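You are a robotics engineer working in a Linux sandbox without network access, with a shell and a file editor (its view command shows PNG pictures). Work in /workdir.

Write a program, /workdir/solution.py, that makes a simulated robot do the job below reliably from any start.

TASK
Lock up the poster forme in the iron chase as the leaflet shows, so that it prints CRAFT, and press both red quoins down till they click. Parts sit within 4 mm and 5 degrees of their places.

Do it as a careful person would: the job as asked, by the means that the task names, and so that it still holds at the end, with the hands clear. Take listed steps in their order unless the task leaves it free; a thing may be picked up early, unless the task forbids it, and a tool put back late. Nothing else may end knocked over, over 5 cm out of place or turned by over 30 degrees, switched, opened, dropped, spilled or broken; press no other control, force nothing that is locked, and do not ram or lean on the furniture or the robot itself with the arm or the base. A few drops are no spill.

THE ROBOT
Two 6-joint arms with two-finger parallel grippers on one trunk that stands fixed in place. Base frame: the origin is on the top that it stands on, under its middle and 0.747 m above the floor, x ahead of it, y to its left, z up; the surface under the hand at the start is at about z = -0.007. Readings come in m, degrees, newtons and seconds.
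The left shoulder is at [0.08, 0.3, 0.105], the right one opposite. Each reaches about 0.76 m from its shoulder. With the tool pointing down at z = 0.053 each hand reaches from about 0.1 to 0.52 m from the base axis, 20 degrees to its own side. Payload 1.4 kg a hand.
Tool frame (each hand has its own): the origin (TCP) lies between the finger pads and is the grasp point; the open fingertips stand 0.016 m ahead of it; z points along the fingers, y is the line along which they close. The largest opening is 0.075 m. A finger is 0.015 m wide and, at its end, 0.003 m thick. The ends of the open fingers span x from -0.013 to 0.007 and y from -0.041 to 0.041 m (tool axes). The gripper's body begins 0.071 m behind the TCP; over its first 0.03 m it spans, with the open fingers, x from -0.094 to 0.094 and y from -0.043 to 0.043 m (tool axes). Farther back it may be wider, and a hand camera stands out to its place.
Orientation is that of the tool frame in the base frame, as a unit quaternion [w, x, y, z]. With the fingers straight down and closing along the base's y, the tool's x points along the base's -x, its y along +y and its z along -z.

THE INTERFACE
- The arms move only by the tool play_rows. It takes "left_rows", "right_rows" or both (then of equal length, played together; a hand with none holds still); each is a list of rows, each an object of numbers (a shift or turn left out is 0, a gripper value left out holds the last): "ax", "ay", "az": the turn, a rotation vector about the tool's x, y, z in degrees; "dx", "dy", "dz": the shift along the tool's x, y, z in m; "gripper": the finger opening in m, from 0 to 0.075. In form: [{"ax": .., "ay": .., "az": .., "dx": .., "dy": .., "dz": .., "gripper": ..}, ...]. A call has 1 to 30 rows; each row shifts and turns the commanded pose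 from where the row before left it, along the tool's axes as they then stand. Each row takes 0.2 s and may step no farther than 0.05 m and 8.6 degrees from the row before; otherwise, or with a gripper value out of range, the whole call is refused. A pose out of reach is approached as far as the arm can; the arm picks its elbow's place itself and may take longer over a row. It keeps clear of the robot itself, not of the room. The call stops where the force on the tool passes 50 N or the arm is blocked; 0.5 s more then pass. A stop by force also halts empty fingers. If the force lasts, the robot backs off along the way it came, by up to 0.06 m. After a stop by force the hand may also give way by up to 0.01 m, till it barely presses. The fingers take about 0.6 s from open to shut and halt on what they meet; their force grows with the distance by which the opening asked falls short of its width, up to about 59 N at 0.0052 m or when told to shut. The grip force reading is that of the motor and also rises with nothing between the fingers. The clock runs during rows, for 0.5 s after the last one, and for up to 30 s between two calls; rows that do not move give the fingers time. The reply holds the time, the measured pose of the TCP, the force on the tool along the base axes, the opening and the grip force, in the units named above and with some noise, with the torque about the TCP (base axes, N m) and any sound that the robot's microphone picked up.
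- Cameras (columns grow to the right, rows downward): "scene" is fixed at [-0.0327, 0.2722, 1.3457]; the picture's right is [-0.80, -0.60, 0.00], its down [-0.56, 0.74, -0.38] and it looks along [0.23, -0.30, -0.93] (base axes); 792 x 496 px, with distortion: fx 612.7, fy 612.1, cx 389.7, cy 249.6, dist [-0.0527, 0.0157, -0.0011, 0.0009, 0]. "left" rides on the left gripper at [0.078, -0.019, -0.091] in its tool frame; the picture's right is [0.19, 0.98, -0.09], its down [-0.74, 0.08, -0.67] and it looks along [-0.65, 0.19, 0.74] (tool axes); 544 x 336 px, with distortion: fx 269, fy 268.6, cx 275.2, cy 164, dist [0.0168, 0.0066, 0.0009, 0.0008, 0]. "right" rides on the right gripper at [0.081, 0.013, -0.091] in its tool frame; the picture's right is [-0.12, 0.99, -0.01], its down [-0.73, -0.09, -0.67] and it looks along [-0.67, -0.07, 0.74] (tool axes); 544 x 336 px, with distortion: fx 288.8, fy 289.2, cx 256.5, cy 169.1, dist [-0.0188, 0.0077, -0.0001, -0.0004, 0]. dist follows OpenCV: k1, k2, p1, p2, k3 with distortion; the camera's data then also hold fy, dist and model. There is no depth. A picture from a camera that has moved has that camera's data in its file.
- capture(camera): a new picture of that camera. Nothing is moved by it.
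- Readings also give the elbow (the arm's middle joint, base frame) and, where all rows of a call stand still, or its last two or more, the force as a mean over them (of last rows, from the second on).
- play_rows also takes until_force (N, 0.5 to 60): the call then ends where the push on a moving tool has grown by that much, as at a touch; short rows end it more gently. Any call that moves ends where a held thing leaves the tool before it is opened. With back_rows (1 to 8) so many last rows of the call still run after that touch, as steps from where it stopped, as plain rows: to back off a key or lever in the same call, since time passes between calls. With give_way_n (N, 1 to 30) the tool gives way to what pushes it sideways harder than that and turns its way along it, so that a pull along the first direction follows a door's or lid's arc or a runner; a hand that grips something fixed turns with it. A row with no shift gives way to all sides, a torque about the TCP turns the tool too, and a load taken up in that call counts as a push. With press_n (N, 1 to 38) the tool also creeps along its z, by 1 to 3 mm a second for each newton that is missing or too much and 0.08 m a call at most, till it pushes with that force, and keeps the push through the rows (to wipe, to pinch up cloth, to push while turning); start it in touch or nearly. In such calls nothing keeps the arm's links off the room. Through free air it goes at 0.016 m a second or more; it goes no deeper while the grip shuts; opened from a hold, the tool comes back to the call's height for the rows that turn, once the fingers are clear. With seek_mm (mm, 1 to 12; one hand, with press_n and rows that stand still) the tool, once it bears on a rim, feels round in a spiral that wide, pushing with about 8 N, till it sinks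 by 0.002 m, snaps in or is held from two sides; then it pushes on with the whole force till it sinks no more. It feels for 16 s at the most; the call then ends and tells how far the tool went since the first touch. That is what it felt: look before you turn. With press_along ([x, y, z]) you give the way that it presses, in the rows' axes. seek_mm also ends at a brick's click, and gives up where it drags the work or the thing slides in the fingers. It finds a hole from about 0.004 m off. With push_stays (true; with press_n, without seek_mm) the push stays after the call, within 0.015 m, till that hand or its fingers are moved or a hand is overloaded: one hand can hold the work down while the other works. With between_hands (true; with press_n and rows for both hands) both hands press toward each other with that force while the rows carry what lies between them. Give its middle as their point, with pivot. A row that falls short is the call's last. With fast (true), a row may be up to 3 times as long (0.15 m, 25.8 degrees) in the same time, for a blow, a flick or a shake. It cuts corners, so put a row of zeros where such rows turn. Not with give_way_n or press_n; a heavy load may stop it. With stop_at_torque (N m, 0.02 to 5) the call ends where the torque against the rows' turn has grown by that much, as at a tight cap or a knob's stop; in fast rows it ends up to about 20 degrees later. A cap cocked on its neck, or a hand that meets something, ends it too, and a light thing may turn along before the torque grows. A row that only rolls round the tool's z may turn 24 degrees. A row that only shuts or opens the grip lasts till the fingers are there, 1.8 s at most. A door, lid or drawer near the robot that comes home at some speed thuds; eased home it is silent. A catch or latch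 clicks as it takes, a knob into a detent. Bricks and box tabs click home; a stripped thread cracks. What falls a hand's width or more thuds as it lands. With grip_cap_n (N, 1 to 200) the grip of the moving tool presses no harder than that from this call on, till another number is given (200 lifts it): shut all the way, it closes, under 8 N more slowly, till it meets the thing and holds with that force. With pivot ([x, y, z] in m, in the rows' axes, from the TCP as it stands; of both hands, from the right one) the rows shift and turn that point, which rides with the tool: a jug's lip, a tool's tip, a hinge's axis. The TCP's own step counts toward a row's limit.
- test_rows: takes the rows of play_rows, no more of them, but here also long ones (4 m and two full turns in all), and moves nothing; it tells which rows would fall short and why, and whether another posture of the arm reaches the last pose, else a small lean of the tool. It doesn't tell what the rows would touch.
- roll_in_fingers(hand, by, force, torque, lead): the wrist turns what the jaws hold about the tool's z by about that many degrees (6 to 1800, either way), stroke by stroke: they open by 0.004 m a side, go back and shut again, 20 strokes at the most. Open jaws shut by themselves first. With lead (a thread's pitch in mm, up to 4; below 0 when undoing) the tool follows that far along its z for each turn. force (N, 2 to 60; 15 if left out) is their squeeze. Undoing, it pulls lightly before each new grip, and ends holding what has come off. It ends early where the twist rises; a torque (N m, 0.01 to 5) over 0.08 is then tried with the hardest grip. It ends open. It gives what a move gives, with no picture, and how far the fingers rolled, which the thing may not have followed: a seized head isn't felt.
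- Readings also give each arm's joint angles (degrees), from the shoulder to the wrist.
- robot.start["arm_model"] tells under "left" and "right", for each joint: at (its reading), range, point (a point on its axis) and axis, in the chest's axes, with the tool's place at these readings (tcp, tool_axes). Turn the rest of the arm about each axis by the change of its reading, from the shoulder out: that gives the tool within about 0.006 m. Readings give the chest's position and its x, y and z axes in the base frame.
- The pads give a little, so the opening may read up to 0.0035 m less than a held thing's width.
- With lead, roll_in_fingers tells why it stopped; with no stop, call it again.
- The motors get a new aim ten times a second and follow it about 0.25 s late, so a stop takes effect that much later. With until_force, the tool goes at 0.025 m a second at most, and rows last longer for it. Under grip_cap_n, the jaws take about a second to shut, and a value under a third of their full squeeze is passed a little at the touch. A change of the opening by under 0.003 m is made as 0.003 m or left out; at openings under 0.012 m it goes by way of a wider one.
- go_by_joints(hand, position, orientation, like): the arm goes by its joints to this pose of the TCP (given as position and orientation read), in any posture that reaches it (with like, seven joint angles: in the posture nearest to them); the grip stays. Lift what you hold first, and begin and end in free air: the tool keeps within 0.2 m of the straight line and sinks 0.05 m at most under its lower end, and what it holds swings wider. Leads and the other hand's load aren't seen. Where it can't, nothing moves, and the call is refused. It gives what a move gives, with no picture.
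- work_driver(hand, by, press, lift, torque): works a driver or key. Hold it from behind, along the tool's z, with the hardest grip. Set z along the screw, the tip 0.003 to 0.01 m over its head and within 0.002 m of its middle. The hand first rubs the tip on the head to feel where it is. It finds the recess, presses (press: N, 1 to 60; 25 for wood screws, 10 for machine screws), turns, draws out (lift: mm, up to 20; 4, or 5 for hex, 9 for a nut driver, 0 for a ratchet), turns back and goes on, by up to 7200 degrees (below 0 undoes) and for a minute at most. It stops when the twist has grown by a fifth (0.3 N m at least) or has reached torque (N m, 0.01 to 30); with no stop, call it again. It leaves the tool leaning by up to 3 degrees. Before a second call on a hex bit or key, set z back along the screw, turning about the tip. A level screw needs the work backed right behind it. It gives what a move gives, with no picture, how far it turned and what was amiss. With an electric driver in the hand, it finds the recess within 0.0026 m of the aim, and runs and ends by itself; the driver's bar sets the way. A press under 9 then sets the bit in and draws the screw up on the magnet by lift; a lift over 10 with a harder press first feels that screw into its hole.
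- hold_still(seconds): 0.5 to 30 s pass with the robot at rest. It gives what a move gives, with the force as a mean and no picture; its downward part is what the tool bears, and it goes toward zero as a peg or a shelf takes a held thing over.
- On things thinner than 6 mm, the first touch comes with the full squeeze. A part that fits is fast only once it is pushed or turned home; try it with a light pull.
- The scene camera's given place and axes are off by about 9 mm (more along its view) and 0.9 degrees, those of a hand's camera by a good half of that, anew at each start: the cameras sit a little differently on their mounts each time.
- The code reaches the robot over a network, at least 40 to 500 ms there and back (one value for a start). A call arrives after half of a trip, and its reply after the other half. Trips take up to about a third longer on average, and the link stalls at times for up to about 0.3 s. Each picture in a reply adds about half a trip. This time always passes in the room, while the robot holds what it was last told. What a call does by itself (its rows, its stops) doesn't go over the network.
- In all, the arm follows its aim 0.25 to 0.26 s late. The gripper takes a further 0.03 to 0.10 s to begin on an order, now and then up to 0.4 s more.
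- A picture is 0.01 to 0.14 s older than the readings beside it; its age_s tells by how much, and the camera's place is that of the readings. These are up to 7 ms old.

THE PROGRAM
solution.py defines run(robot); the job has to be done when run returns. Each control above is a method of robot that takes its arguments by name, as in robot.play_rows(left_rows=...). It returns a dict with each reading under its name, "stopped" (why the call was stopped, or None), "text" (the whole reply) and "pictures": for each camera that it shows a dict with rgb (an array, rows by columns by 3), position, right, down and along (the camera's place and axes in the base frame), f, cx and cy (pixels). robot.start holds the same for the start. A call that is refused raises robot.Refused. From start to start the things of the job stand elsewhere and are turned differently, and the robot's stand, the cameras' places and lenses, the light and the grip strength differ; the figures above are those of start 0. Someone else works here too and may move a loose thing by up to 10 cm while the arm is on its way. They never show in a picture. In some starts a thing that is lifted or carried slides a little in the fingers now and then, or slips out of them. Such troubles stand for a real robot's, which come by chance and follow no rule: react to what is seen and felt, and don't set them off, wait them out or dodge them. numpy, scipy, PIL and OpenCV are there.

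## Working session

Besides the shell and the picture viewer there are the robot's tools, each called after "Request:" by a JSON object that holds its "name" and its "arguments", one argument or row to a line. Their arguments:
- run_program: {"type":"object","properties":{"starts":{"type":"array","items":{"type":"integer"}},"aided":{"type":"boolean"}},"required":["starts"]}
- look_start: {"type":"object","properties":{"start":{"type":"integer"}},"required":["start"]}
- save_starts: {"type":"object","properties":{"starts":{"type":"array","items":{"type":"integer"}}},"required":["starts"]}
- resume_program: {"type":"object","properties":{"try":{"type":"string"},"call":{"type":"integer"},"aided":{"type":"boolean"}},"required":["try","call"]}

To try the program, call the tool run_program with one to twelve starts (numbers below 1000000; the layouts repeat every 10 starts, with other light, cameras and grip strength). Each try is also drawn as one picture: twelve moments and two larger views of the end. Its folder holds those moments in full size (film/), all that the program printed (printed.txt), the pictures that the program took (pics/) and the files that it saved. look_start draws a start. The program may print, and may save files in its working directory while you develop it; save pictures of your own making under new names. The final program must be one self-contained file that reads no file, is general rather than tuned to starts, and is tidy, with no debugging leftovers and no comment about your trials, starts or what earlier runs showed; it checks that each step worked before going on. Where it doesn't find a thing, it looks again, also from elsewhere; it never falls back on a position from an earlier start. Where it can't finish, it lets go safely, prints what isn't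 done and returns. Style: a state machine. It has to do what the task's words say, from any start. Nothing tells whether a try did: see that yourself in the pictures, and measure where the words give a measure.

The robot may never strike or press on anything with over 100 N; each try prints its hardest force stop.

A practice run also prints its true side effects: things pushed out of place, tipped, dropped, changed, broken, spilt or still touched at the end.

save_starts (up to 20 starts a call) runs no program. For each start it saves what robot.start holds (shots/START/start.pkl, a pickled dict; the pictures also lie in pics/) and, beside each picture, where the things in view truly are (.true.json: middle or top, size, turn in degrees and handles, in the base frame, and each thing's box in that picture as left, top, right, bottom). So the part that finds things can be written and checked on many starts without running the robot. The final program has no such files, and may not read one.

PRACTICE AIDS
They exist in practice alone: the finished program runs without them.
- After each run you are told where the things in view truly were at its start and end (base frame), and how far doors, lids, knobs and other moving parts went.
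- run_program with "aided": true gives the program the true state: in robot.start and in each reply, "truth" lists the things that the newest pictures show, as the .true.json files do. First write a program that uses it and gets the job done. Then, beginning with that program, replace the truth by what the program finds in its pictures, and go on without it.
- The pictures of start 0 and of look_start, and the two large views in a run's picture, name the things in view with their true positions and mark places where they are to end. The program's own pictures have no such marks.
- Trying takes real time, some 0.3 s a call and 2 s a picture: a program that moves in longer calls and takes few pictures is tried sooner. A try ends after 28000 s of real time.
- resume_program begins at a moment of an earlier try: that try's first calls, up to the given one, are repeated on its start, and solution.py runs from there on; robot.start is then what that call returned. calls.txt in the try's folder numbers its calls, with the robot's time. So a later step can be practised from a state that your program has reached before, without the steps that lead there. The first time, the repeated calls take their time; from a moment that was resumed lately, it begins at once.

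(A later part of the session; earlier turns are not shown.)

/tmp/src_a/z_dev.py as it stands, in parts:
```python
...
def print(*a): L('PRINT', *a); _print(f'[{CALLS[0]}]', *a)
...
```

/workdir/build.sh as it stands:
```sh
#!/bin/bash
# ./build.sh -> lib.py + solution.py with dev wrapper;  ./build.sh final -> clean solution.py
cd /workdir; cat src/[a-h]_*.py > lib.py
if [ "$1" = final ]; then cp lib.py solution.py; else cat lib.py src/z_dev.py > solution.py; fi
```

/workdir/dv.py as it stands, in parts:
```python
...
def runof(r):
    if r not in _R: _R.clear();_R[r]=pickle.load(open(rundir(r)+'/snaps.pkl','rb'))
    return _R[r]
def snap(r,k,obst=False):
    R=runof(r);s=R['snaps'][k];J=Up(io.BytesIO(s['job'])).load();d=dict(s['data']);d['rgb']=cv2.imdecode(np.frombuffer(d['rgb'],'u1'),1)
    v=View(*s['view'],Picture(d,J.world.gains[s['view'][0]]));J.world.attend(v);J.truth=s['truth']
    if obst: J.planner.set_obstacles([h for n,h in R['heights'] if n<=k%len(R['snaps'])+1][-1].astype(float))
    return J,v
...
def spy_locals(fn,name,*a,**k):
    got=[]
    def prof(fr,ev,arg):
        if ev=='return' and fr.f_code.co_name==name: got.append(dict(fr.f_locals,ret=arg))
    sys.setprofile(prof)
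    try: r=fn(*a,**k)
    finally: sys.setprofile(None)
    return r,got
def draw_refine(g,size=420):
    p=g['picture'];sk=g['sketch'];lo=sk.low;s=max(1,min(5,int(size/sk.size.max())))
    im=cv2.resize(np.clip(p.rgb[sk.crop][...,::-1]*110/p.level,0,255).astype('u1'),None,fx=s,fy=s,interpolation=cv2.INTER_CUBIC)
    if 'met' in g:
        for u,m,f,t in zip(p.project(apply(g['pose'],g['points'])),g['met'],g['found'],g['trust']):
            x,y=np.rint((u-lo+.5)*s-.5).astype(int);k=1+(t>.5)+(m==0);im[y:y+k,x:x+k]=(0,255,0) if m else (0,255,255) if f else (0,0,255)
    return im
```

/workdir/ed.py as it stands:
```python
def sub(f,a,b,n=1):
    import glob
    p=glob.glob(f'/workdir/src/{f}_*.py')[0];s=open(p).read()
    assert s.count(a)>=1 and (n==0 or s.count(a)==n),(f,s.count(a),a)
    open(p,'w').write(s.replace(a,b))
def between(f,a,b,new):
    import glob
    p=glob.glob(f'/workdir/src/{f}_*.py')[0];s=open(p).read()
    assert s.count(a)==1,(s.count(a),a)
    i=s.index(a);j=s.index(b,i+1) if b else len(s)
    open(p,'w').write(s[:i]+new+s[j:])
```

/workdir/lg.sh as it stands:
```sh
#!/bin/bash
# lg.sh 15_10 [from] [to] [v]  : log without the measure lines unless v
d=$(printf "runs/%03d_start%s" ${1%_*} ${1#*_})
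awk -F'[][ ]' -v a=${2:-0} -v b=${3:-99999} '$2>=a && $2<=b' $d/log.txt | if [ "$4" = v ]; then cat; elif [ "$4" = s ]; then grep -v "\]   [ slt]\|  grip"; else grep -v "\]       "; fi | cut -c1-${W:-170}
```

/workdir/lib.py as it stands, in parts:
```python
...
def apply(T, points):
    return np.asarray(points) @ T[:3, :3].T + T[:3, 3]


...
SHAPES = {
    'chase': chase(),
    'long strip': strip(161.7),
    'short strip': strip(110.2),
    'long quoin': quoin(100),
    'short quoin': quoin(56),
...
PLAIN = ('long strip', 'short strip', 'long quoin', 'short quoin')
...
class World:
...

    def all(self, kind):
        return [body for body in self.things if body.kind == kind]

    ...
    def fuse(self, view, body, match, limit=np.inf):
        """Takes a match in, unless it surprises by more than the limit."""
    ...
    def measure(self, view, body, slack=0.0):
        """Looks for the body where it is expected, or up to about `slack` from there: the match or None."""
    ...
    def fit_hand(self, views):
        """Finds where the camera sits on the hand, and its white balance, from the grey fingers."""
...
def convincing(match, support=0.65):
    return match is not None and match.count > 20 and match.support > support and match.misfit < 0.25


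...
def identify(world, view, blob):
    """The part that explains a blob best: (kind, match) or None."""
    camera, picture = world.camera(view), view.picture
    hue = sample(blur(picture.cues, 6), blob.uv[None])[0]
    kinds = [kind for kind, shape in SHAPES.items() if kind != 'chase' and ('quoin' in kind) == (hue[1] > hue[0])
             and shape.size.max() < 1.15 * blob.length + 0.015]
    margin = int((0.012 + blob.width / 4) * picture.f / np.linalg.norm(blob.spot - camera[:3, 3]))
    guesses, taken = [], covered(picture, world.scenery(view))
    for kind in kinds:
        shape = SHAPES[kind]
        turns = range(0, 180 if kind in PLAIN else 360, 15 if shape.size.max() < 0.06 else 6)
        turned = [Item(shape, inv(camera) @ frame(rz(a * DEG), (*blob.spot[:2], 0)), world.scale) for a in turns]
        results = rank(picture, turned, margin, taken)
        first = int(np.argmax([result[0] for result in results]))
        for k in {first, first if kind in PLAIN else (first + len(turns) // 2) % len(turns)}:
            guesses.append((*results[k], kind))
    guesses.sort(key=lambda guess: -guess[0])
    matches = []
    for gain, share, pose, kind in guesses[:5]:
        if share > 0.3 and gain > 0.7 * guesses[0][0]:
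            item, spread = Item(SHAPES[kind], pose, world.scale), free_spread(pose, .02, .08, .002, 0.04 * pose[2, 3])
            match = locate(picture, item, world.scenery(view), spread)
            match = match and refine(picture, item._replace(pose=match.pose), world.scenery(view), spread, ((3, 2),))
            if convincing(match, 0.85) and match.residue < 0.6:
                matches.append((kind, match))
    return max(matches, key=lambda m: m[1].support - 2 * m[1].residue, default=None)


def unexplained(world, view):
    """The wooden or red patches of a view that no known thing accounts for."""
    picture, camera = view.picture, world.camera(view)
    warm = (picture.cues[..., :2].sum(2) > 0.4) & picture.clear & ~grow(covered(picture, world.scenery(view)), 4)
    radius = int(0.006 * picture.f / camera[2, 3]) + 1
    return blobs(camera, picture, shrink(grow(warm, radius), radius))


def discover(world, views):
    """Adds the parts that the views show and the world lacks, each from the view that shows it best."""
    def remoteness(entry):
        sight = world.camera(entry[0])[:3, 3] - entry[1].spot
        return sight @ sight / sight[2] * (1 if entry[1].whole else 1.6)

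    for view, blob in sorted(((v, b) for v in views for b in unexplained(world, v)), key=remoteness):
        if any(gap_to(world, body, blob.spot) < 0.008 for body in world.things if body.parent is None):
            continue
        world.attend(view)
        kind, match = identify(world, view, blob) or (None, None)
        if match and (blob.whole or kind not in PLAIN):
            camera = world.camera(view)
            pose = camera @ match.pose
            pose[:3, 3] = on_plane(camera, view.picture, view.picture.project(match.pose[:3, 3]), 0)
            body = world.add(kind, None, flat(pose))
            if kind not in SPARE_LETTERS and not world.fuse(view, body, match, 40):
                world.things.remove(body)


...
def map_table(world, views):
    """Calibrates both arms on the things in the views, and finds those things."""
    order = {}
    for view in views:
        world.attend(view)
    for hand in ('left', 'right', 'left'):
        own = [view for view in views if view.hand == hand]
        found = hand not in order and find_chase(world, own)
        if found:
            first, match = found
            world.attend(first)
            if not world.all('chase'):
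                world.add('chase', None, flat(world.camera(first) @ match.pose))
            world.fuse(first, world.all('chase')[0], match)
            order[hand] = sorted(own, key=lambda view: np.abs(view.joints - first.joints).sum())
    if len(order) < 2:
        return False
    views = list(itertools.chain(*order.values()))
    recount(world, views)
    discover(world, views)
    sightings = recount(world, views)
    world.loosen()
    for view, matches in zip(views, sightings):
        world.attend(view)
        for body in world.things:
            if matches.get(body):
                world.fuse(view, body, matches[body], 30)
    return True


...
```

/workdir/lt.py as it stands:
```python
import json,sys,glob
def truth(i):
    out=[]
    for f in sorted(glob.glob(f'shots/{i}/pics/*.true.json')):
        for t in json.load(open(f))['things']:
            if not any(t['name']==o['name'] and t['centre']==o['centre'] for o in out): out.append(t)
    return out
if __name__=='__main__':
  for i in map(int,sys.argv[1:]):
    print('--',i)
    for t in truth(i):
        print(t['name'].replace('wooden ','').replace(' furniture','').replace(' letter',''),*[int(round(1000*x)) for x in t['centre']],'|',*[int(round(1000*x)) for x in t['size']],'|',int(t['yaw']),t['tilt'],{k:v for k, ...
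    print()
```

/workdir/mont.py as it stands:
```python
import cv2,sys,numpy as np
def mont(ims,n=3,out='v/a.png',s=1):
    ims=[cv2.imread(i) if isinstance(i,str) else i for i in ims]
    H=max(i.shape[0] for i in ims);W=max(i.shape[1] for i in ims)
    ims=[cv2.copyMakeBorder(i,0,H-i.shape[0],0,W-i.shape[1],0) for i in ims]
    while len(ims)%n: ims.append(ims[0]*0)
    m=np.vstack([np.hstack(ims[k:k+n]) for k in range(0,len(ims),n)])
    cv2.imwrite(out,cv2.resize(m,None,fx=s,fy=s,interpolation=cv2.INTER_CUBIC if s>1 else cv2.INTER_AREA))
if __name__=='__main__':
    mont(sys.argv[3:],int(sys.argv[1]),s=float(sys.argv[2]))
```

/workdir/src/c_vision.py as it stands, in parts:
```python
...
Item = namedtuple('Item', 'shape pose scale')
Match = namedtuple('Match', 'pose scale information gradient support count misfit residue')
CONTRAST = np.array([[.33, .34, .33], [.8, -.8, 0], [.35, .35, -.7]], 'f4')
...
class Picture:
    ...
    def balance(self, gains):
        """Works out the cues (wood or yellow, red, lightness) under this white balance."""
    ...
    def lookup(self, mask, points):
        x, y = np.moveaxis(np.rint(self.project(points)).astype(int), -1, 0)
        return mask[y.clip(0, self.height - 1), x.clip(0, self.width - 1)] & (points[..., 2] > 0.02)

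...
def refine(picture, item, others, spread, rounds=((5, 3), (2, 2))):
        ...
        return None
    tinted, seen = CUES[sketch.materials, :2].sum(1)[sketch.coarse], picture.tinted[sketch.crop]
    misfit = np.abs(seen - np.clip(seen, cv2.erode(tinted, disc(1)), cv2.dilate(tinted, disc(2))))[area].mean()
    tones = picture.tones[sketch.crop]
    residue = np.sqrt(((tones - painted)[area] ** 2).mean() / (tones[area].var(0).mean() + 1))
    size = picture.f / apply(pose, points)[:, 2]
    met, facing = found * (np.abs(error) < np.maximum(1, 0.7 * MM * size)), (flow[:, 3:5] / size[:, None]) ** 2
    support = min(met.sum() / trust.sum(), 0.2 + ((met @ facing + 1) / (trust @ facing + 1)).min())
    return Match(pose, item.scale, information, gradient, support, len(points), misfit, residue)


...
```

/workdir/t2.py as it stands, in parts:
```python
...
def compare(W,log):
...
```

View /workdir/v/a.png

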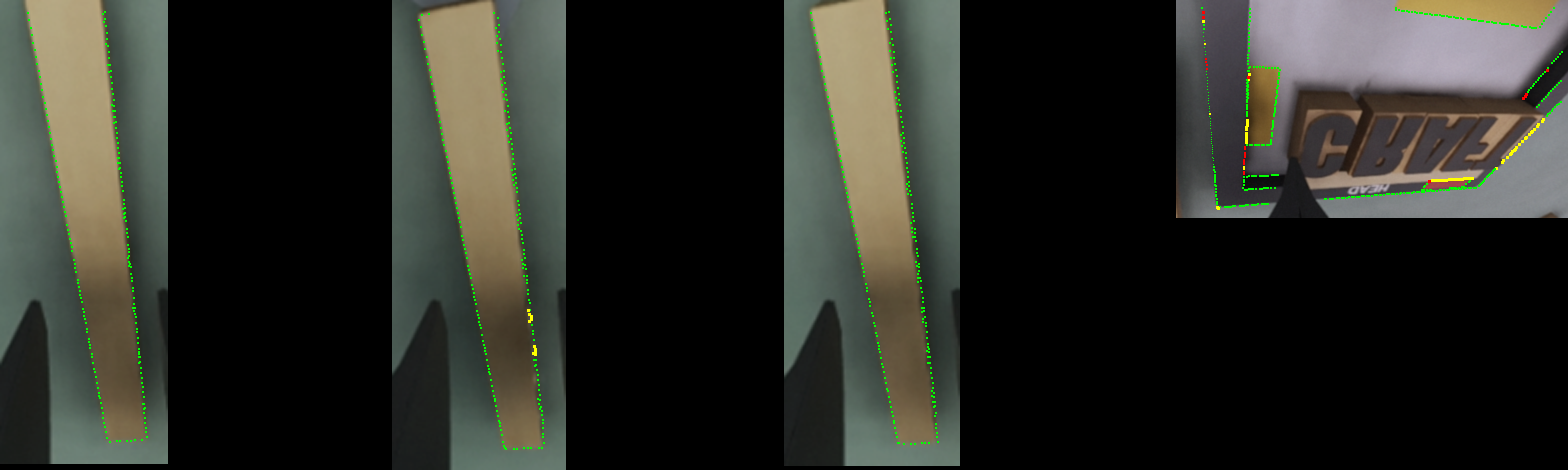

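```bash
cd /workdir && export OMP_NUM_THREADS=1 OPENBLAS_NUM_THREADS=1; cat > t11.py <<'E'
# survey replay from snaps (RUN_START) or old logs (START); -v lists identify calls
from dv import *
import t2,lib
def load(r):
    if '_' not in r: return t2.load(f'runs/007_start{r}/log.pkl')
    R=runof(r);W=snap(r,0)[0].world;V=[snap(r,k)[1] for k in range(30)]
    W.fit_hand(V[:4]);W.fit_hand(V[4:8])
    for v in V: v.picture.balance(W.gains[v.hand])
    return [(0,0,{'truth':s['truth'] or []}) for s in R['snaps'][:30]],W,V[8:]
if __name__=='__main__':
  old=lib.identify;ims=[]
  def ident(W,v,b):
    r,got=spy_locals(old,'refine',W,v,b)
    K={id(s):k for k,s in SHAPES.items()}
    print([i for i,x in enumerate(views) if x is v],(b.spot[:2]*1000).round(),f'{b.length*1000:.0f}x{b.width*1000:.0f}',b.whole,r and r[0],[f"{K[id(g['item'].shape)]} {g['ret'].support:.2f}/{g['ret'].misfit:.2f}/{g['ret'].residue:.2f}" for g in got if g['ret'] and len(g['rounds'])==1])
    if r: ims.append(draw_refine([g for g in got if g['ret'] is r[1]][0],260))
    return r
  if '-v' in sys.argv: lib.identify=ident
  for r in sys.argv[1:]:
    if r=='-v': continue
    t0=time.time();log,W,views=load(r);ok=map_table(W,views);print(r,ok,round(time.time()-t0),end=' ');t2.compare(W,log);sys.stdout.flush()
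  if ims: mont(ims,6)
E
python3 t11.py -v 16_13 | grep -v "None \[\]" | cut -c1-220 | head -40; python3 - <<'E'
from dv import *
J,v=snap('15_10',32);W=J.world;W.measure(v,J.chase,.01)
for b in unexplained(W,v): print(b.spot,b.length,b.whole,(identify(W,v,b) or [None])[0])
E
```

```text
[8] [208. 305.] 55x20 True short quoin ['short quoin 1.00/0.00/0.28']
[8] [310. 332.] 59x29 True R ['R 0.94/0.05/0.36']
[8] [299. 255.] 51x17 True F ['F 1.00/0.03/0.26', 'E 0.72/0.05/0.58']
[10] [178. 460.] 53x42 True A ['A 1.00/0.04/0.29', 'R 0.74/0.07/0.69', 'K 0.66/0.08/0.71', 'K 0.65/0.07/0.66']
[6] [ 69. 159.] 55x33 True C ['C 0.99/0.03/0.32', 'C 0.86/0.07/0.62']
[19] [ 193. -182.] 157x19 True long strip ['long strip 1.00/0.09/0.19', 'short strip 0.36/0.08/0.32']
[9] [272. 415.] 38x30 True None ['T 0.42/0.13/0.89', 'T 0.49/0.13/0.84', 'F 0.44/0.15/0.86']
[2] [276. 426.] 35x33 True None ['T 0.48/0.09/0.72', 'T 0.46/0.09/0.84', 'F 0.43/0.12/0.88', 'F 0.35/0.11/0.89']
[9] [434. 447.] 63x37 True K ['K 1.00/0.04/0.25', 'A 0.65/0.08/0.62', 'R 0.70/0.07/0.70']
[18] [372. -67.] 160x27 True arrow ['arrow 1.00/0.01/0.23', 'arrow 0.81/0.03/0.49']
[14] [ 388. -148.] 154x18 True None ['short strip 0.27/0.20/0.33']
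[19] [ 388. -155.] 155x18 True short strip ['short strip 0.92/0.15/0.32']
[1] [278. 413.] 42x34 True None ['T 0.38/0.13/0.73', 'T 0.36/0.20/0.76', 'F 0.38/0.13/0.76']
[3] [454. 168.] 98x20 True long quoin ['long quoin 1.00/0.01/0.34', 'short quoin 0.70/0.01/0.49']
[2] [146. 294.] 52x35 True T ['T 1.00/0.03/0.22', 'T 0.69/0.08/0.62', 'F 0.64/0.07/0.66', 'E 0.59/0.08/0.65']
[19] [ 465. -288.] 108x19 True short strip ['short strip 1.00/0.12/0.24']
[0] [283. 413.] 43x34 True None ['T 0.42/0.21/0.51']
[0] [307. 644.] 111x71 True None ['T 0.28/0.16/1.15', 'T 0.35/0.16/1.31', 'F 0.35/0.15/1.18']
[5] [573. -14.] 90x68 True None ['K 0.65/0.11/0.88', 'A 0.44/0.12/0.96', 'T 0.35/0.10/0.93', 'C 0.73/0.16/0.86', 'R 0.54/0.16/0.91']
[5] [593. 103.] 83x48 True None ['R 0.70/0.09/0.64', 'R 0.63/0.09/0.68', 'E 0.60/0.19/0.64', 'K 0.50/0.10/0.64', 'A 0.54/0.10/0.71']
[16] [575.   5.] 87x72 True None ['K 0.44/0.09/0.94', 'A 0.29/0.11/0.82', 'A 0.52/0.10/0.90', 'R 0.53/0.12/0.79', 'T 0.58/0.13/0.86']
[4] [596.  89.] 75x54 True None ['R 0.61/0.12/0.66', 'R 0.39/0.10/0.68', 'K 0.64/0.10/0.73', 'A 0.54/0.12/0.72', 'E 0.49/0.21/0.65']
[4] [572. -24.] 88x76 True None ['K 0.81/0.11/0.85', 'A 0.49/0.09/0.94', 'A 0.57/0.11/0.82', 'R 0.65/0.13/0.91', 'C 0.55/0.15/0.81']
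[15] [572.  22.] 104x65 True None ['A 0.49/0.11/0.99', 'K 0.71/0.11/0.93', 'T 0.53/0.13/0.93', 'R 0.35/0.15/0.76', 'A 0.70/0.12/0.89']
[16] [591. 123.] 90x45 True None ['R 0.52/0.08/0.76', 'R 0.43/0.08/0.76', 'K 0.64/0.08/0.69', 'E 0.52/0.12/0.68', 'A 0.57/0.08/0.74']
[8] [599.  65.] 71x69 True None ['R 0.33/0.15/0.75', 'K 0.43/0.13/0.70', 'R 0.38/0.21/0.75', 'C 0.48/0.19/0.68']
[3] [269. 413.] 43x18 False T ['F 0.74/0.01/0.64', 'T 0.86/0.01/0.56', 'A 0.86/0.02/0.64', 'E 0.74/0.02/0.58', 'K 0.77/0.03/0.61']
[0] [375. 560.] 150x99 False None ['short strip 0.46/0.06/0.89', 'arrow 0.03/0.12/1.97', 'arrow 0.04/0.13/2.23']
[6] [604. -16.] 106x93 True None ['K 0.72/0.10/0.87', 'R 0.60/0.15/0.87', 'A 0.55/0.15/0.90', 'A 0.61/0.14/0.88', 'R 0.75/0.17/0.84']
[8] [575. -45.] 104x79 True None ['K 0.34/0.12/0.82', 'A 0.51/0.18/0.88', 'A 0.40/0.13/0.90', 'R 0.35/0.18/0.92', 'R 0.44/0.16/1.02']
[19] [587.  39.] 121x59 True None ['K 0.49/0.10/1.02', 'A 0.48/0.07/0.97', 'T 0.54/0.10/0.99', 'R 0.42/0.13/0.71', 'A 0.45/0.18/0.75']
[17] [601.   2.] 109x88 True None ['K 0.49/0.10/0.75', 'A 0.56/0.12/0.87', 'A 0.49/0.14/0.91', 'R 0.77/0.18/0.89', 'R 0.77/0.21/0.89']
[12] [ 512. -426.] 53x22 False None ['F 0.32/0.16/0.78', 'E 0.25/0.18/0.84', 'T 0.22/0.13/0.78', 'T 0.30/0.16/0.93']
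[6] [627. 109.] 100x65 True None ['K 0.65/0.10/0.84']
[7] [559. -22.] 94x39 False None ['A 0.74/0.14/0.82', 'K 0.74/0.13/0.80', 'R 0.57/0.12/0.81', 'K 0.72/0.14/0.74', 'R 0.42/0.13/0.83']
[10] [351. 668.] 115x62 False None ['T 0.52/0.16/0.77', 'T 0.49/0.15/0.75', 'short strip 0.40/0.22/0.76', 'C 0.42/0.14/0.78', 'C 0.44/0.14/0.81']
[17] [620. 127.] 105x61 True None ['R 0.49/0.16/0.75']
[19] [602. 156.] 109x39 True None ['E 0.42/0.11/0.82', 'E 0.43/0.13/0.78']
[21] [ 243. -888.] 134x31 False None ['long quoin 0.66/0.04/0.53', 'short quoin 0.34/0.05/0.72']
[10] [536. 586.] 176x76 False None ['short strip 0.24/0.17/0.59', 'T 0.46/0.11/1.05', 'F 0.26/0.12/1.23']
[ 0.335 -0.578  0.015] 0.06371885538101196 False None
[ 0.294 -0.357  0.015] 0.1560816764831543 False long strip
```

View /workdir/v/a.png

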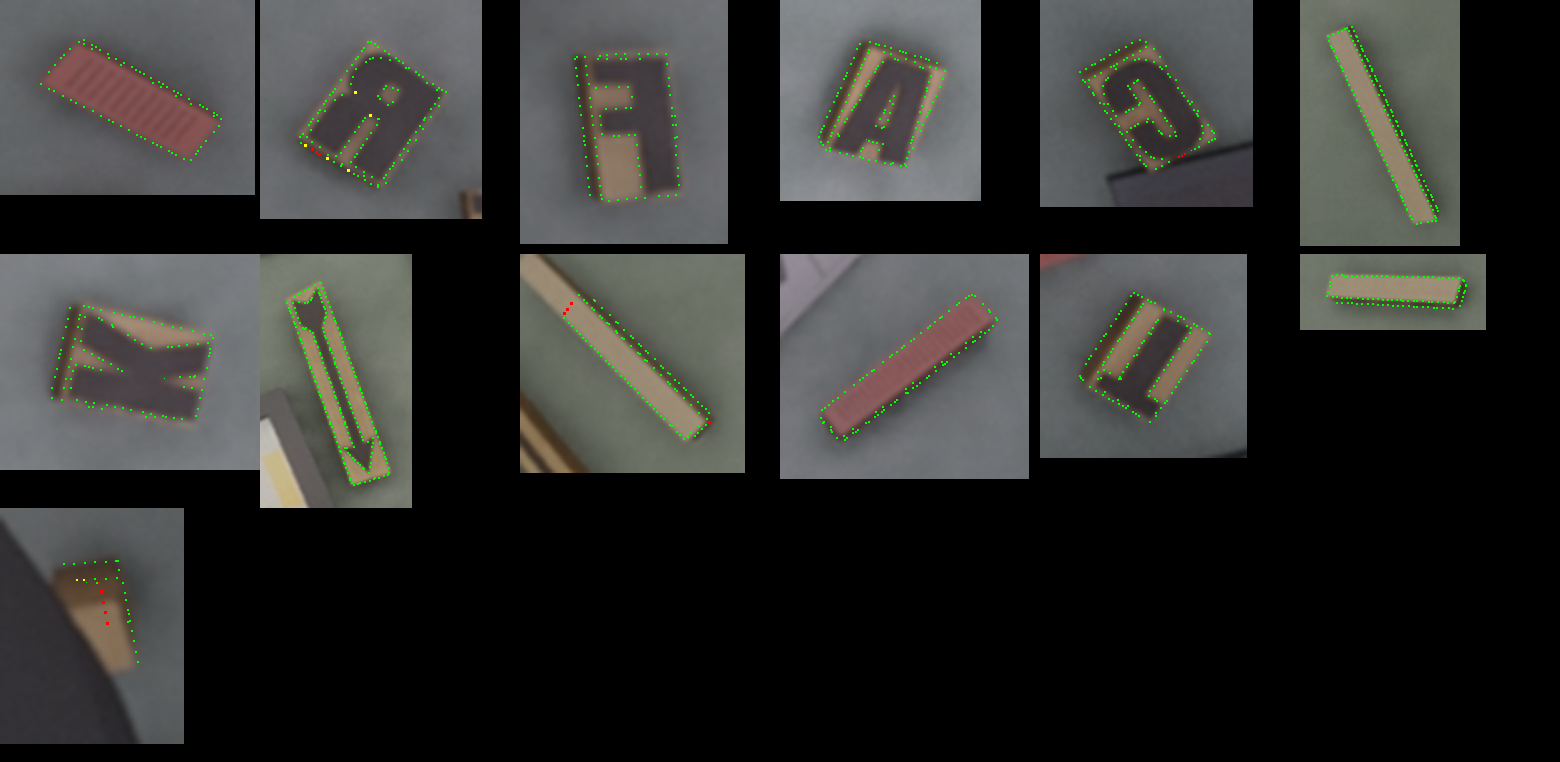

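```bash
cd /workdir && export OMP_NUM_THREADS=1 OPENBLAS_NUM_THREADS=1; python3 - <<'E'
from ed import *
sub('c','support count misfit residue','support count misfit residue weakest')
sub('c','''    return Match(pose, item.scale, information, gradient, support, len(points), misfit, residue)''','''    sides = np.c_[facing * (points[:, :2] > 0), facing * (points[:, :2] < 0)]
    weakest = ((met @ sides + 1) / (trust @ sides + 1)).min()
    return Match(pose, item.scale, information, gradient, support, len(points), misfit, residue, weakest)''')
sub('d','15 if shape.size.max() < 0.06 else 6)','15 if shape.size.max() < 0.06 else 4)')
sub('d','if share > 0.3 and gain > 0.7 * guesses[0][0]:','if share > 0.15 and gain > 0.5 * guesses[0][0]:')
sub('d','''            if convincing(match, 0.85) and match.residue < 0.6:
                matches.append((kind, match))
    return max(matches, key=lambda m: m[1].support - 2 * m[1].residue, default=None)''','''            if convincing(match, 0.85) and match.residue < 0.52 and match.weakest > 0.55:
                shown = picture.lookup(picture.clear, apply(match.pose, item.shape.points * item.scale)).mean()
                matches += [(kind, match)] * bool(shown > 0.95)
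    return max(matches, key=lambda m: m[1].support - 2 * m[1].residue, default=None)''')
sub('d','if match and (blob.whole or kind not in PLAIN):','if match:')
sub('d','''    def all(self, kind):''','''    def pin(self, body):
        """Ties the table's frame to where the body lies now, so that the map does not drift."""
        lever = self.P[:, body.slot][:, 2:5]
        self.P -= lever @ np.linalg.solve(lever[body.slot][2:5] + 1e-8 * np.eye(3), lever.T)

    def all(self, kind):''')
sub('d','''                world.fuse(view, body, matches[body], 30)
    return True''','''                world.fuse(view, body, matches[body], 30)
    world.pin(world.all('chase')[0])
    return True''')
sub('d','''    order = {}
    for view in views:''','''    world.things = [body for body in world.things if body.parent or body.kind == 'chase']
    order = {}
    for view in views:''')
E
./build.sh; python3 t11.py 16_13 15_10 20 21 2 23 & python3 t11.py 24 5 26 27 28 29; wait
```

```text
24 True 26 s 0.940 sim scale 1.0054 rot -1.4 res 0.8 true s 0.946 missing ['K'] []
16_13 True 36 s 0.946 sim scale 1.0040 rot -0.2 res 0.9 true s 0.953 missing ['E'] []
5 True 25 s 1.039 sim scale 1.0050 rot -2.2 res 0.8 true s 1.047 missing [] []
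15_10 True 32 s 0.955 sim scale 1.0088 rot 0.4 res 0.6 true s 0.965 missing [] []
26 True 26 s 0.971 sim scale 1.0072 rot -2.3 res 0.7 true s 0.980 missing [] []
20 True 31 s 0.957 sim scale 1.0062 rot -0.0 res 0.6 true s 0.965 missing [] []
27 True 29 s 0.956 sim scale 1.0003 rot 0.7 res 0.6 true s 0.958 missing ['C', 'K'] []
21 True 29 s 0.963 sim scale 1.0055 rot -0.5 res 1.2 true s 0.970 missing [] []
28 True 29 s 0.997 sim scale 1.0064 rot -0.0 res 0.7 true s 1.005 missing ['K'] []
2 True 29 s 0.961 sim scale 1.0066 rot -1.3 res 0.7 true s 0.970 missing ['E'] []
29 True 32 s 0.921 sim scale 1.0027 rot 1.3 res 0.7 true s 0.928 missing [] []
23 True 35 s 0.946 sim scale 1.0047 rot -1.9 res 0.8 true s 0.953 missing ['E'] []
```

```bash
cd /workdir && export OMP_NUM_THREADS=1 OPENBLAS_NUM_THREADS=1; python3 - <<'E'
from ed import *
sub('d','bool(shown > 0.95)','bool(shown > (0.95 if kind in PLAIN else 0.8))')
E
./build.sh; python3 t11.py -v 27 | grep "'C \|missing" | cut -c1-200 | head -8; python3 lt.py 7
```

```text
[7] [341. 435.] 52x30 True F ['F 0.99/0.03/0.31', 'E 0.72/0.05/0.64', 'T 0.53/0.14/0.78', 'C 0.44/0.10/0.89', 'K 0.32/0.10/0.81']
[7] [313. 519.] 58x32 True E ['E 0.97/0.03/0.35', 'F 0.77/0.07/0.63', 'T 0.63/0.16/0.82', 'C 0.50/0.11/0.90', 'T 0.49/0.19/0.87']
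[8] [196. 375.] 56x38 True R ['R 1.00/0.04/0.40', 'K 0.74/0.07/0.63', 'R 0.79/0.06/0.67', 'A 0.75/0.06/0.64', 'C 0.78/0.08/0.78']
[7] [568. 575.] 89x88 True None ['F 0.41/0.22/1.32', 'T 0.35/0.17/1.10', 'C 0.39/0.17/1.21', 'E 0.28/0.21/1.29', 'T 0.40/0.17/1.13']
[3] [588. 133.] 90x50 True None ['C 0.54/0.13/0.67', 'R 0.45/0.10/0.67', 'E 0.43/0.19/0.66', 'F 0.51/0.12/0.74', 'R 0.59/0.10/0.67']
[2] [600. 337.] 86x48 True None ['F 0.67/0.10/0.66', 'E 0.39/0.13/1.02', 'T 0.41/0.14/0.79', 'C 0.73/0.10/0.72', 'R 0.63/0.08/0.83']
[6] [588.  95.] 73x67 True None ['C 0.41/0.13/0.73', 'K 0.49/0.09/0.79', 'E 0.33/0.15/0.97', 'R 0.31/0.13/0.81', 'F 0.65/0.17/0.88']
[1] [386. 624.] 55x39 False None ['C 1.00/0.01/0.29', 'C 0.78/0.07/0.79', 'E 0.64/0.10/1.08', 'T 0.55/0.07/0.87', 'T 0.57/0.09/0.92']
-- 7
iron chase 326 219 3 | 226 161 15 | -97 0 ; f 336 432 7 | 26 49 22 | -177 0 ; a 162 241 7 | 36 49 22 | 20 0 ; r 192 371 7 | 33 49 22 | -161 0 ; c 377 619 7 | 30 49 22 | -109 0 ; arrow block 305 74 7 | 155 24 22 | -8 0 ; long strip 264 -8 3 | 155 16 15 | 17 0 ; long strip 463 333 3 | 155 16 15 | -68 0 ; short strip 366 -184 3 | 106 16 15 | 146 0 ; long wedge quoin 380 -66 6 | 96 19 21 | -62 0 ; short wedge quoin 190 135 6 | 19 54 21 | 59 0 ; tub 566 -279 60 | 132 132 128 | -160 0 ; k 463 491 15 | 39 54 24 | 115 90 ; poster forme leaflet 612 166 128 | 420 193 265 | -96 0 ; e 308 515 6 | 28 55 22 | -50 0 ; developer tank 566 573 61 | 120 120 130 | 59 0 ; 
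```

Request:
{"name": "run_program", "arguments": {
  "starts": [10,13,11,12],
  "aided": true
}}

```text
start 10: the program ran to its end; ended at 760 s after 460 calls; force stops 0; side effects: none; picture: runs/017_start10/film.png
truly, at the start (base frame, m): iron chase middle [0.3, -0.091, 0.001], turned -86.0 degrees; wooden t letter middle [0.451, 0.082, 0.005], turned 70.0 degrees; wooden f letter middle [0.058, 0.151, 0.005], turned 25.0 degrees; wooden r letter middle [0.424, -0.132, 0.005], turned -162.0 degrees; wooden c letter middle [0.31, 0.162, 0.005], turned 84.0 degrees; wooden arrow block middle [0.269, -0.256, 0.005], turned -7.0 degrees; long furniture strip middle [0.289, -0.348, 0.001], turned 4.0 degrees; short furniture strip middle [0.426, -0.423, 0.001], turned -120.0 degrees; long wedge quoin middle [0.153, -0.009, 0.004], turned 70.0 degrees; short wedge quoin middle [0.153, 0.115, 0.004], turned -31.0 degrees; wooden k letter middle [0.387, 0.303, 0.005], turned -68.0 degrees; wooden e letter middle [0.36, 0.231, 0.006], turned -111.0 degrees; cardboard core middle [0.327, -0.574, 0.126], turned 11.0 degrees; tub middle [0.644, -0.452, 0.057], turned -110.0 degrees; poster forme leaflet middle [0.622, -0.086, 0.126], turned -92.0 degrees; chemical bottle middle [0.457, -0.616, 0.1], turned -164.0 degrees
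truly, at the end (base frame, m): iron chase middle [0.301, -0.09, 0.001], turned -86.0 degrees; wooden t letter middle [0.317, -0.006, 0.008], turned -86.0 degrees; wooden f letter middle [0.319, -0.033, 0.008], turned -86.0 degrees; wooden a letter middle [0.321, -0.065, 0.008], turned -86.0 degrees; wooden r letter middle [0.324, -0.1, 0.008], turned -86.0 degrees; wooden c letter middle [0.327, -0.132, 0.008], turned -86.0 degrees; wooden arrow block middle [0.285, -0.073, 0.008], turned -86.0 degrees; long furniture strip middle [0.265, -0.074, 0.005], turned 94.0 degrees; long furniture strip middle [0.355, -0.069, 0.005], turned 94.0 degrees; long wedge quoin middle [0.153, -0.009, 0.004], turned 70.0 degrees; short wedge quoin middle [0.153, 0.115, 0.004], turned -31.0 degrees; cardboard core middle [0.327, -0.574, 0.126], turned 11.0 degrees; wooden k letter middle [0.387, 0.303, 0.005], turned -68.0 degrees; wooden e letter middle [0.36, 0.231, 0.006], turned -111.0 degrees; chemical bottle middle [0.457, -0.616, 0.1], turned -164.0 degrees
[458] SNUG: neither hand reaches there
[458] SNUG: neither hand reaches there
[458] SNUG: neither hand reaches there
[458] SNUG: neither hand reaches there
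[458] SNUG: neither hand reaches there
[458] SNUG: neither hand reaches there
calls 460 looks 100 t 760 cpu 60 scale 0.957 clicked 0

start 13: the program ran to its end; ended at 1053 s after 607 calls; force stops 0; side effects: none; picture: runs/017_start13/film.png
truly, at the start (base frame, m): iron chase middle [0.292, 0.066, -0.001], turned -81.0 degrees; wooden t letter middle [0.156, 0.286, 0.003], turned 36.0 degrees; wooden f letter middle [0.312, 0.245, 0.003], turned -47.0 degrees; wooden a letter middle [0.189, 0.454, 0.003], turned 9.0 degrees; wooden r letter middle [0.323, 0.315, 0.003], turned -85.0 degrees; wooden c letter middle [0.078, 0.158, 0.003], turned -165.0 degrees; wooden arrow block middle [0.376, -0.067, 0.003], turned 5.0 degrees; long furniture strip middle [0.389, -0.148, -0.001], turned 8.0 degrees; long furniture strip middle [0.198, -0.177, -0.001], turned -13.0 degrees; short furniture strip middle [0.466, -0.281, -0.001], turned 35.0 degrees; long wedge quoin middle [0.457, 0.163, 0.002], turned -103.0 degrees; short wedge quoin middle [0.219, 0.299, 0.002], turned 0.0 degrees; cardboard core middle [0.528, -0.419, 0.137], turned -123.0 degrees; wooden k letter middle [0.44, 0.431, 0.003], turned -108.0 degrees; wooden e letter middle [0.285, 0.411, 0.018], turned -122.0 degrees; poster forme leaflet middle [0.618, 0.136, 0.124], turned -96.0 degrees
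truly, at the end (base frame, m): iron chase middle [0.295, 0.069, -0.001], turned -81.0 degrees; wooden t letter middle [0.305, 0.153, 0.006], turned -81.0 degrees; wooden f letter middle [0.309, 0.126, 0.006], turned -81.0 degrees; wooden a letter middle [0.314, 0.095, 0.006], turned -81.0 degrees; wooden r letter middle [0.319, 0.061, 0.006], turned -81.0 degrees; wooden c letter middle [0.324, 0.03, 0.006], turned -81.0 degrees; wooden arrow block middle [0.279, 0.085, 0.006], turned -81.0 degrees; long furniture strip middle [0.257, 0.081, 0.003], turned 99.0 degrees; long furniture strip middle [0.347, 0.096, 0.003], turned 99.0 degrees; short furniture strip middle [0.315, 0.004, 0.003], turned 9.0 degrees; long wedge quoin middle [0.24, 0.078, 0.007], turned -81.0 degrees; short wedge quoin middle [0.319, -0.014, 0.006], turned -81.0 degrees; wooden e letter middle [0.285, 0.411, 0.018], turned -122.0 degrees; tub middle [0.271, 0.601, 0.056], turned -173.0 degrees; cardboard core middle [0.528, -0.419, 0.137], turned -123.0 degrees; wooden k letter middle [0.44, 0.431, 0.003], turned -108.0 degrees
[405] SNUG: the right hand is held up
[539] PRESS: the side quoin did not click
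[557] PRESS: the side quoin did not click
[572] PRESS: the side quoin did not click
[590] PRESS: the side quoin did not click
[605] PRESS: the side quoin did not click
calls 607 looks 125 t 1053 cpu 84 scale 0.948 clicked 0

start 11: the program ran to its end; ended at 914 s after 528 calls; force stops 0; side effects: fm quoin side is still touched; picture: runs/017_start11/film.png
truly, at the start (base frame, m): iron chase middle [0.287, -0.169, -0.002], turned -89.0 degrees; wooden t letter middle [0.243, 0.064, 0.001], turned 113.0 degrees; wooden f letter middle [0.094, -0.105, 0.001], turned -145.0 degrees; wooden a letter middle [0.126, 0.041, 0.001], turned 82.0 degrees; wooden r letter middle [0.116, 0.17, 0.001], turned 23.0 degrees; wooden c letter middle [0.379, 0.021, 0.001], turned 177.0 degrees; wooden arrow block middle [0.327, -0.317, 0.001], turned 179.0 degrees; long furniture strip middle [0.127, -0.58, -0.002], turned 19.0 degrees; long furniture strip middle [0.285, -0.407, -0.002], turned 7.0 degrees; short furniture strip middle [0.318, -0.476, -0.002], turned 0.0 degrees; long wedge quoin middle [0.169, -0.364, 0.001], turned 82.0 degrees; short wedge quoin middle [0.046, 0.089, 0.001], turned 31.0 degrees; wooden k letter middle [0.413, 0.161, 0.001], turned -120.0 degrees; wooden e letter middle [0.32, 0.128, 0.002], turned -102.0 degrees; poster forme leaflet middle [0.576, -0.119, 0.123], turned -86.0 degrees; developer tank middle [0.352, -0.71, 0.055], turned -4.0 degrees
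truly, at the end (base frame, m): iron chase middle [0.288, -0.169, -0.002], turned -89.0 degrees; wooden t letter middle [0.309, -0.086, 0.005], turned -89.0 degrees; wooden f letter middle [0.309, -0.113, 0.005], turned -89.0 degrees; wooden a letter middle [0.31, -0.145, 0.005], turned -89.0 degrees; wooden r letter middle [0.311, -0.181, 0.005], turned -88.0 degrees; wooden c letter middle [0.312, -0.213, 0.005], turned -88.0 degrees; wooden arrow block middle [0.273, -0.151, 0.005], turned -89.0 degrees; long furniture strip middle [0.343, -0.149, 0.002], turned -89.0 degrees; long furniture strip middle [0.252, -0.151, 0.002], turned 91.0 degrees; short furniture strip middle [0.3, -0.237, 0.002], turned 1.0 degrees; long wedge quoin middle [0.169, -0.364, 0.001], turned 82.0 degrees; short wedge quoin middle [0.23, -0.388, 0.243], turned -29.0 degrees; wooden e letter middle [0.32, 0.128, 0.002], turned -102.0 degrees; wooden k letter middle [0.413, 0.161, 0.001], turned -120.0 degrees; developer tank middle [0.352, -0.71, 0.055], turned -4.0 degrees; cardboard core middle [0.018, -0.739, 0.135], turned 144.0 degrees
[272] SET: the left arm stopped: stopped in row 11 (left hand): the held thing left the tool; the commanded pose is now the measured one
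[383] SNUG: neither hand reaches there
[383] SNUG: neither hand reaches there
[495] PICK: the right hand is held up
[525] SET: the chase is not where it was
calls 528 looks 113 t 913 cpu 66 scale 0.960 clicked 0

start 12: the program ran to its end; ended at 975 s after 635 calls; force stops 0; side effects: none; picture: runs/017_start12/film.png
truly, at the start (base frame, m): iron chase middle [0.3, 0.137, 0.002], turned -112.0 degrees; wooden t letter middle [0.453, 0.539, 0.006], turned -85.0 degrees; wooden f letter middle [0.382, 0.321, 0.006], turned 103.0 degrees; wooden a letter middle [0.175, 0.228, 0.006], turned -117.0 degrees; wooden r letter middle [0.115, 0.158, 0.006], turned -51.0 degrees; wooden c letter middle [0.274, 0.4, 0.006], turned 36.0 degrees; wooden arrow block middle [0.337, -0.05, 0.006], turned -11.0 degrees; long furniture strip middle [0.335, -0.122, 0.002], turned 11.0 degrees; long furniture strip middle [0.151, -0.042, 0.002], turned 80.0 degrees; short furniture strip middle [0.236, -0.291, 0.002], turned -101.0 degrees; long wedge quoin middle [0.445, 0.094, 0.005], turned -59.0 degrees; short wedge quoin middle [0.279, 0.326, 0.005], turned 73.0 degrees; wooden k letter middle [0.426, 0.39, 0.005], turned -114.0 degrees; wooden e letter middle [0.351, 0.42, 0.008], turned 63.0 degrees; poster forme leaflet middle [0.606, 0.005, 0.127], turned -98.0 degrees
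truly, at the end (base frame, m): iron chase middle [0.303, 0.136, 0.002], turned -113.0 degrees; wooden t letter middle [0.356, 0.204, 0.01], turned -113.0 degrees; wooden f letter middle [0.346, 0.178, 0.01], turned -113.0 degrees; wooden a letter middle [0.333, 0.149, 0.01], turned -113.0 degrees; wooden r letter middle [0.32, 0.116, 0.01], turned -113.0 degrees; wooden c letter middle [0.308, 0.087, 0.01], turned -113.0 degrees; wooden arrow block middle [0.297, 0.159, 0.01], turned -113.0 degrees; long furniture strip middle [0.278, 0.167, 0.006], turned 67.0 degrees; long furniture strip middle [0.362, 0.132, 0.006], turned -113.0 degrees; short furniture strip middle [0.287, 0.069, 0.006], turned 157.0 degrees; long wedge quoin middle [0.26, 0.174, 0.01], turned -113.0 degrees; short wedge quoin middle [0.279, 0.052, 0.009], turned -113.0 degrees; wooden e letter middle [0.351, 0.42, 0.008], turned 63.0 degrees; wooden k letter middle [0.426, 0.39, 0.005], turned -114.0 degrees
[551] PRESS: the side quoin did not click
[566] PRESS: the side quoin did not click
[581] PRESS: the side quoin did not click
[598] PRESS: the side quoin did not click
[613] PRESS: the side quoin did not click
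[633] PRESS: the side quoin did not click
calls 635 looks 130 t 975 cpu 80 scale 0.961 clicked 0
```

```bash
cd /workdir && export OMP_NUM_THREADS=1 OPENBLAS_NUM_THREADS=1; n=$(grep "PICK side quoin" runs/017_start13/log.txt | head -1 | tr -d '[' | cut -d' ' -f1); ./lg.sh 17_13 $n 540 v | grep -v "\]       [A-Za]\|strip in\|chase  sup" | cut -c1-190; grep -c click runs/017_start1[23]/log.txt;  grep "  ! " runs/017_start12/log.txt | grep -v test_rows | head -8 | cut -c1-250
```

```text
[483 849s] PICK side quoin cpu 72
[483 849s]   grasp left w 18.9 cost 4.7 tilt 0 at (213.3 297.5 -0.4) 
[485 854s]   travel left (213.4 295.9 72.8) err (-1.3 -0.3 -0.7)
[486 854s]   look #105 left (212.6 295.8 72.1) <-15.1 -23.7 137.1 66.3 89.7 76.2>
[486 854s]       short quoin  sup 1.00 n 117 mis 0.00 res 0.27 d (6.1 -1.7 0.6) <-0.2 -0.2 0.2>
[487 856s]   slide n=1 miss 1.5/3.0 (-1.2 -0.2 -0.6) z (47.8) F [0.2, -0.7, 0.3]
[488 856s]   look #106 left (212.9 300.8 47.3) <-17.0 -21.8 141.6 59.7 90.1 74.7>
[488 856s]       short quoin  sup 1.00 n 134 mis 0.00 res 0.30 d (0.5 -0.3 -0.2) <0.0 -0.1 0.0>
[489 859s]   slide n=1 miss 1.4/1.5 (-1.3 0.1 0.4) z (27.8) F [0.0, -0.1, -0.1]
[490 860s]   grip (0.0 18.2)
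[491 863s]   slide n=1 miss 1.1/inf (0.7 0.2 0.8) z (72.7) F [-0.6, 0.2, -1.0]
[491 863s] SET side quoin cpu 72
[493 868s]   travel left (313.3 -14.6 81.4) err (1.7 1.8 2.1)
[494 868s]   look #107 left (315.8 -12.7 83.8) <45.6 35.2 69.2 73.6 88.9 55.5>
[494 868s]       short quoin held sup 1.00 n 74 mis 0.01 res 0.35 d (-0.5 0.2 0.1) <-0.2 -0.3 0.1>
[495 871s]   slide n=1 miss 0.8/2.0 (0.3 0.3 0.5) z (53.3) F [-0.4, -0.2, 1.0]
[496 871s]   look #108 left (314.9 -13.2 53.9) <45.7 36.3 74.3 67.8 88.8 55.0>
[496 871s]       short quoin held sup 1.00 n 77 mis 0.00 res 0.32 d (0.1 0.1 0.1) <-0.1 -0.2 0.2>
[496 871s]       long quoin  sup 1.00 n 51 mis 0.05 res 0.25 d (0.5 -0.6 0.2) <-0.1 -0.0 0.0>
[497 873s]   slide n=1 miss 0.7/1.0 (-0.1 0.6 -0.2) z (51.2) F [-1.2, 0.6, -0.5]
[498 875s]   slide n=1 miss 1.6/2.0 (-0.4 0.8 -1.3) z (38.2) F [-0.2, -1.0, 0.1]
[499 876s]   grip (22.9 23.0)
[500 879s]   slide n=1 miss 0.9/inf (-0.2 0.3 -0.8) z (81.8) F [0.1, 0.8, -0.2]
[501 879s]   look #109 left (314.0 -13.4 80.9) <45.5 36.1 68.4 74.4 88.6 54.7>
[501 879s]       short quoin in sup 0.89 n 93 mis 0.01 res 0.46 d (-1.0 -0.3 2.8) <1.3 1.2 -0.4>
[501 879s]       long quoin  sup 1.00 n 55 mis 0.06 res 0.24 d (0.4 -0.2 0.1) <-0.0 -0.0 0.1>
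[501 879s]   => side quoin (-0.4 -1.2 2.8)<-0.3> true (-0.2 1.0) 0 z5 t0
[503 879s] PICK foot quoin cpu 76
[503 879s]   grasp left w 18.9 cost 6.8 tilt 12 at (452.4 163.3 -0.3) 
[505 889s]   travel left (449.4 165.6 72.4) err (-0.6 0.4 -1.0)
[506 889s]   look #110 left (449.5 167.0 71.8) <25.7 22.8 92.3 51.6 92.2 -77.4>
[506 889s]       long quoin  sup 1.00 n 176 mis 0.00 res 0.36 d (-1.5 1.6 0.4) <-0.0 0.0 0.1>
[507 892s]   slide n=1 miss 1.0/3.0 (0.4 0.8 0.2) z (47.5) F [0.7, 0.4, 0.8]
[508 892s]   look #111 left (449.6 165.9 47.5) <26.1 24.3 96.0 46.6 91.9 -77.2>
[508 892s]       long quoin  sup 0.99 n 228 mis 0.00 res 0.34 d (-0.9 0.3 0.7) <-0.1 0.0 -0.1>
[509 895s]   slide n=1 miss 1.5/1.5 (-0.5 1.4 -0.0) z (27.5) F [0.3, -0.5, 0.1]
[510 896s]   grip (0.0 18.5)
[511 899s]   slide n=1 miss 2.3/inf (-1.0 0.5 -2.0) z (72.1) F [0.5, 0.3, -0.7]
[511 899s] SET foot quoin cpu 76
[513 902s]   travel left (235.7 79.7 81.1) err (0.0 -0.3 -0.6)
[514 902s]   look #112 left (234.7 79.3 80.8) <55.4 11.6 103.3 63.8 88.8 -25.5>
[514 902s]       long quoin held sup 0.85 n 119 mis 0.00 res 0.43 d (1.8 0.4 4.5) <0.9 -1.6 -0.2>
[515 906s]   slide n=1 miss 0.8/2.0 (-0.1 0.8 0.2) z (48.7) F [0.2, -0.2, 0.5]
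[516 906s]   look #113 left (234.8 78.9 48.9) <55.5 11.8 110.3 54.7 89.0 -24.8>
[516 906s]       long quoin held sup 0.77 n 123 mis 0.00 res 0.38 d (-0.5 -0.1 -1.1) <0.3 0.9 -0.1>
[520 914s]   slide n=4 miss 1.0/1.0 (-0.7 0.5 -0.3) z (47.8) F [-0.1, 1.1, -0.5]
[521 916s]   slide n=1 miss 1.4/2.0 (-0.9 0.9 0.5) z (34.8) F [0.1, -0.1, 1.2]
[522 918s]   grip (22.9 23.0)
[523 920s]   slide n=1 miss 0.3/inf (0.1 0.3 0.0) z (80.3) F [-0.9, -0.2, -1.0]
[524 920s]   look #114 left (234.2 79.1 80.3) <55.5 10.6 104.5 62.6 89.7 -24.3>
[524 920s]       long quoin in sup 0.96 n 148 mis 0.00 res 0.36 d (-1.3 -0.5 0.7) <-0.8 0.4 -0.4>
[524 920s]   => foot quoin (0.3 -0.2 0.7)<-0.4> true (0.2 -0.3) 0 z5 t0
[524 920s] PRESS side quoin cpu 78
[527 926s]   travel left (313.4 -15.2 71.7) err (-0.4 0.1 0.4)
[528 926s]   look #115 left (312.3 -14.6 72.0) <45.8 35.4 71.6 71.3 88.8 55.2>
[528 926s]       short quoin in sup 0.92 n 102 mis 0.01 res 0.40 d (1.3 0.7 -1.5) <0.9 -1.4 -0.1>
[528 926s]       long quoin in sup 0.98 n 164 mis 0.00 res 0.30 d (0.3 -0.0 0.7) <-0.9 -0.3 0.1>
[529 930s]   slide n=1 miss 0.8/1.0 (0.2 0.7 -0.3) z (46.7) F [-0.2, -0.3, -0.2]
[530 932s]   ! play_rows None {'heard': 'snap'}
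[530 932s]   press 8 (318.0 -19.2 34.2) [1.5, 0.8, 8.9]
[532 935s]   press 16 (317.1 -20.1 33.8) [0.9, 0.2, 12.5]
[534 939s]   press 26 (316.3 -20.1 32.9) [0.9, 1.7, 17.2]
[536 942s]   press 38 (316.4 -19.7 32.8) [1.7, 3.9, 20.6]
[538 945s]   slide n=1 miss 2.1/inf (1.8 0.8 -0.8) z (86.3) F [0.4, -1.3, 0.6]
[539 945s]   look #116 left (315.1 -13.4 85.4) <44.5 31.5 74.7 68.4 86.6 54.6>
[539 945s]       short quoin in sup 0.90 n 102 mis 0.00 res 0.34 d (-0.2 -0.9 2.7) <-2.4 -1.9 -0.1>
[539 945s]       long quoin in sup 0.99 n 148 mis 0.00 res 0.33 d (0.2 -0.2 -0.1) <-0.1 -0.1 0.1>
[539 945s] PRINT PRESS: the side quoin did not click
[539 945s] RECOVER side quoin cpu 79
[539 945s] PRESS side quoin cpu 79
runs/017_start12/log.txt:6
runs/017_start13/log.txt:5
[546 859s]   ! play_rows None {'heard': 'snap'}
```

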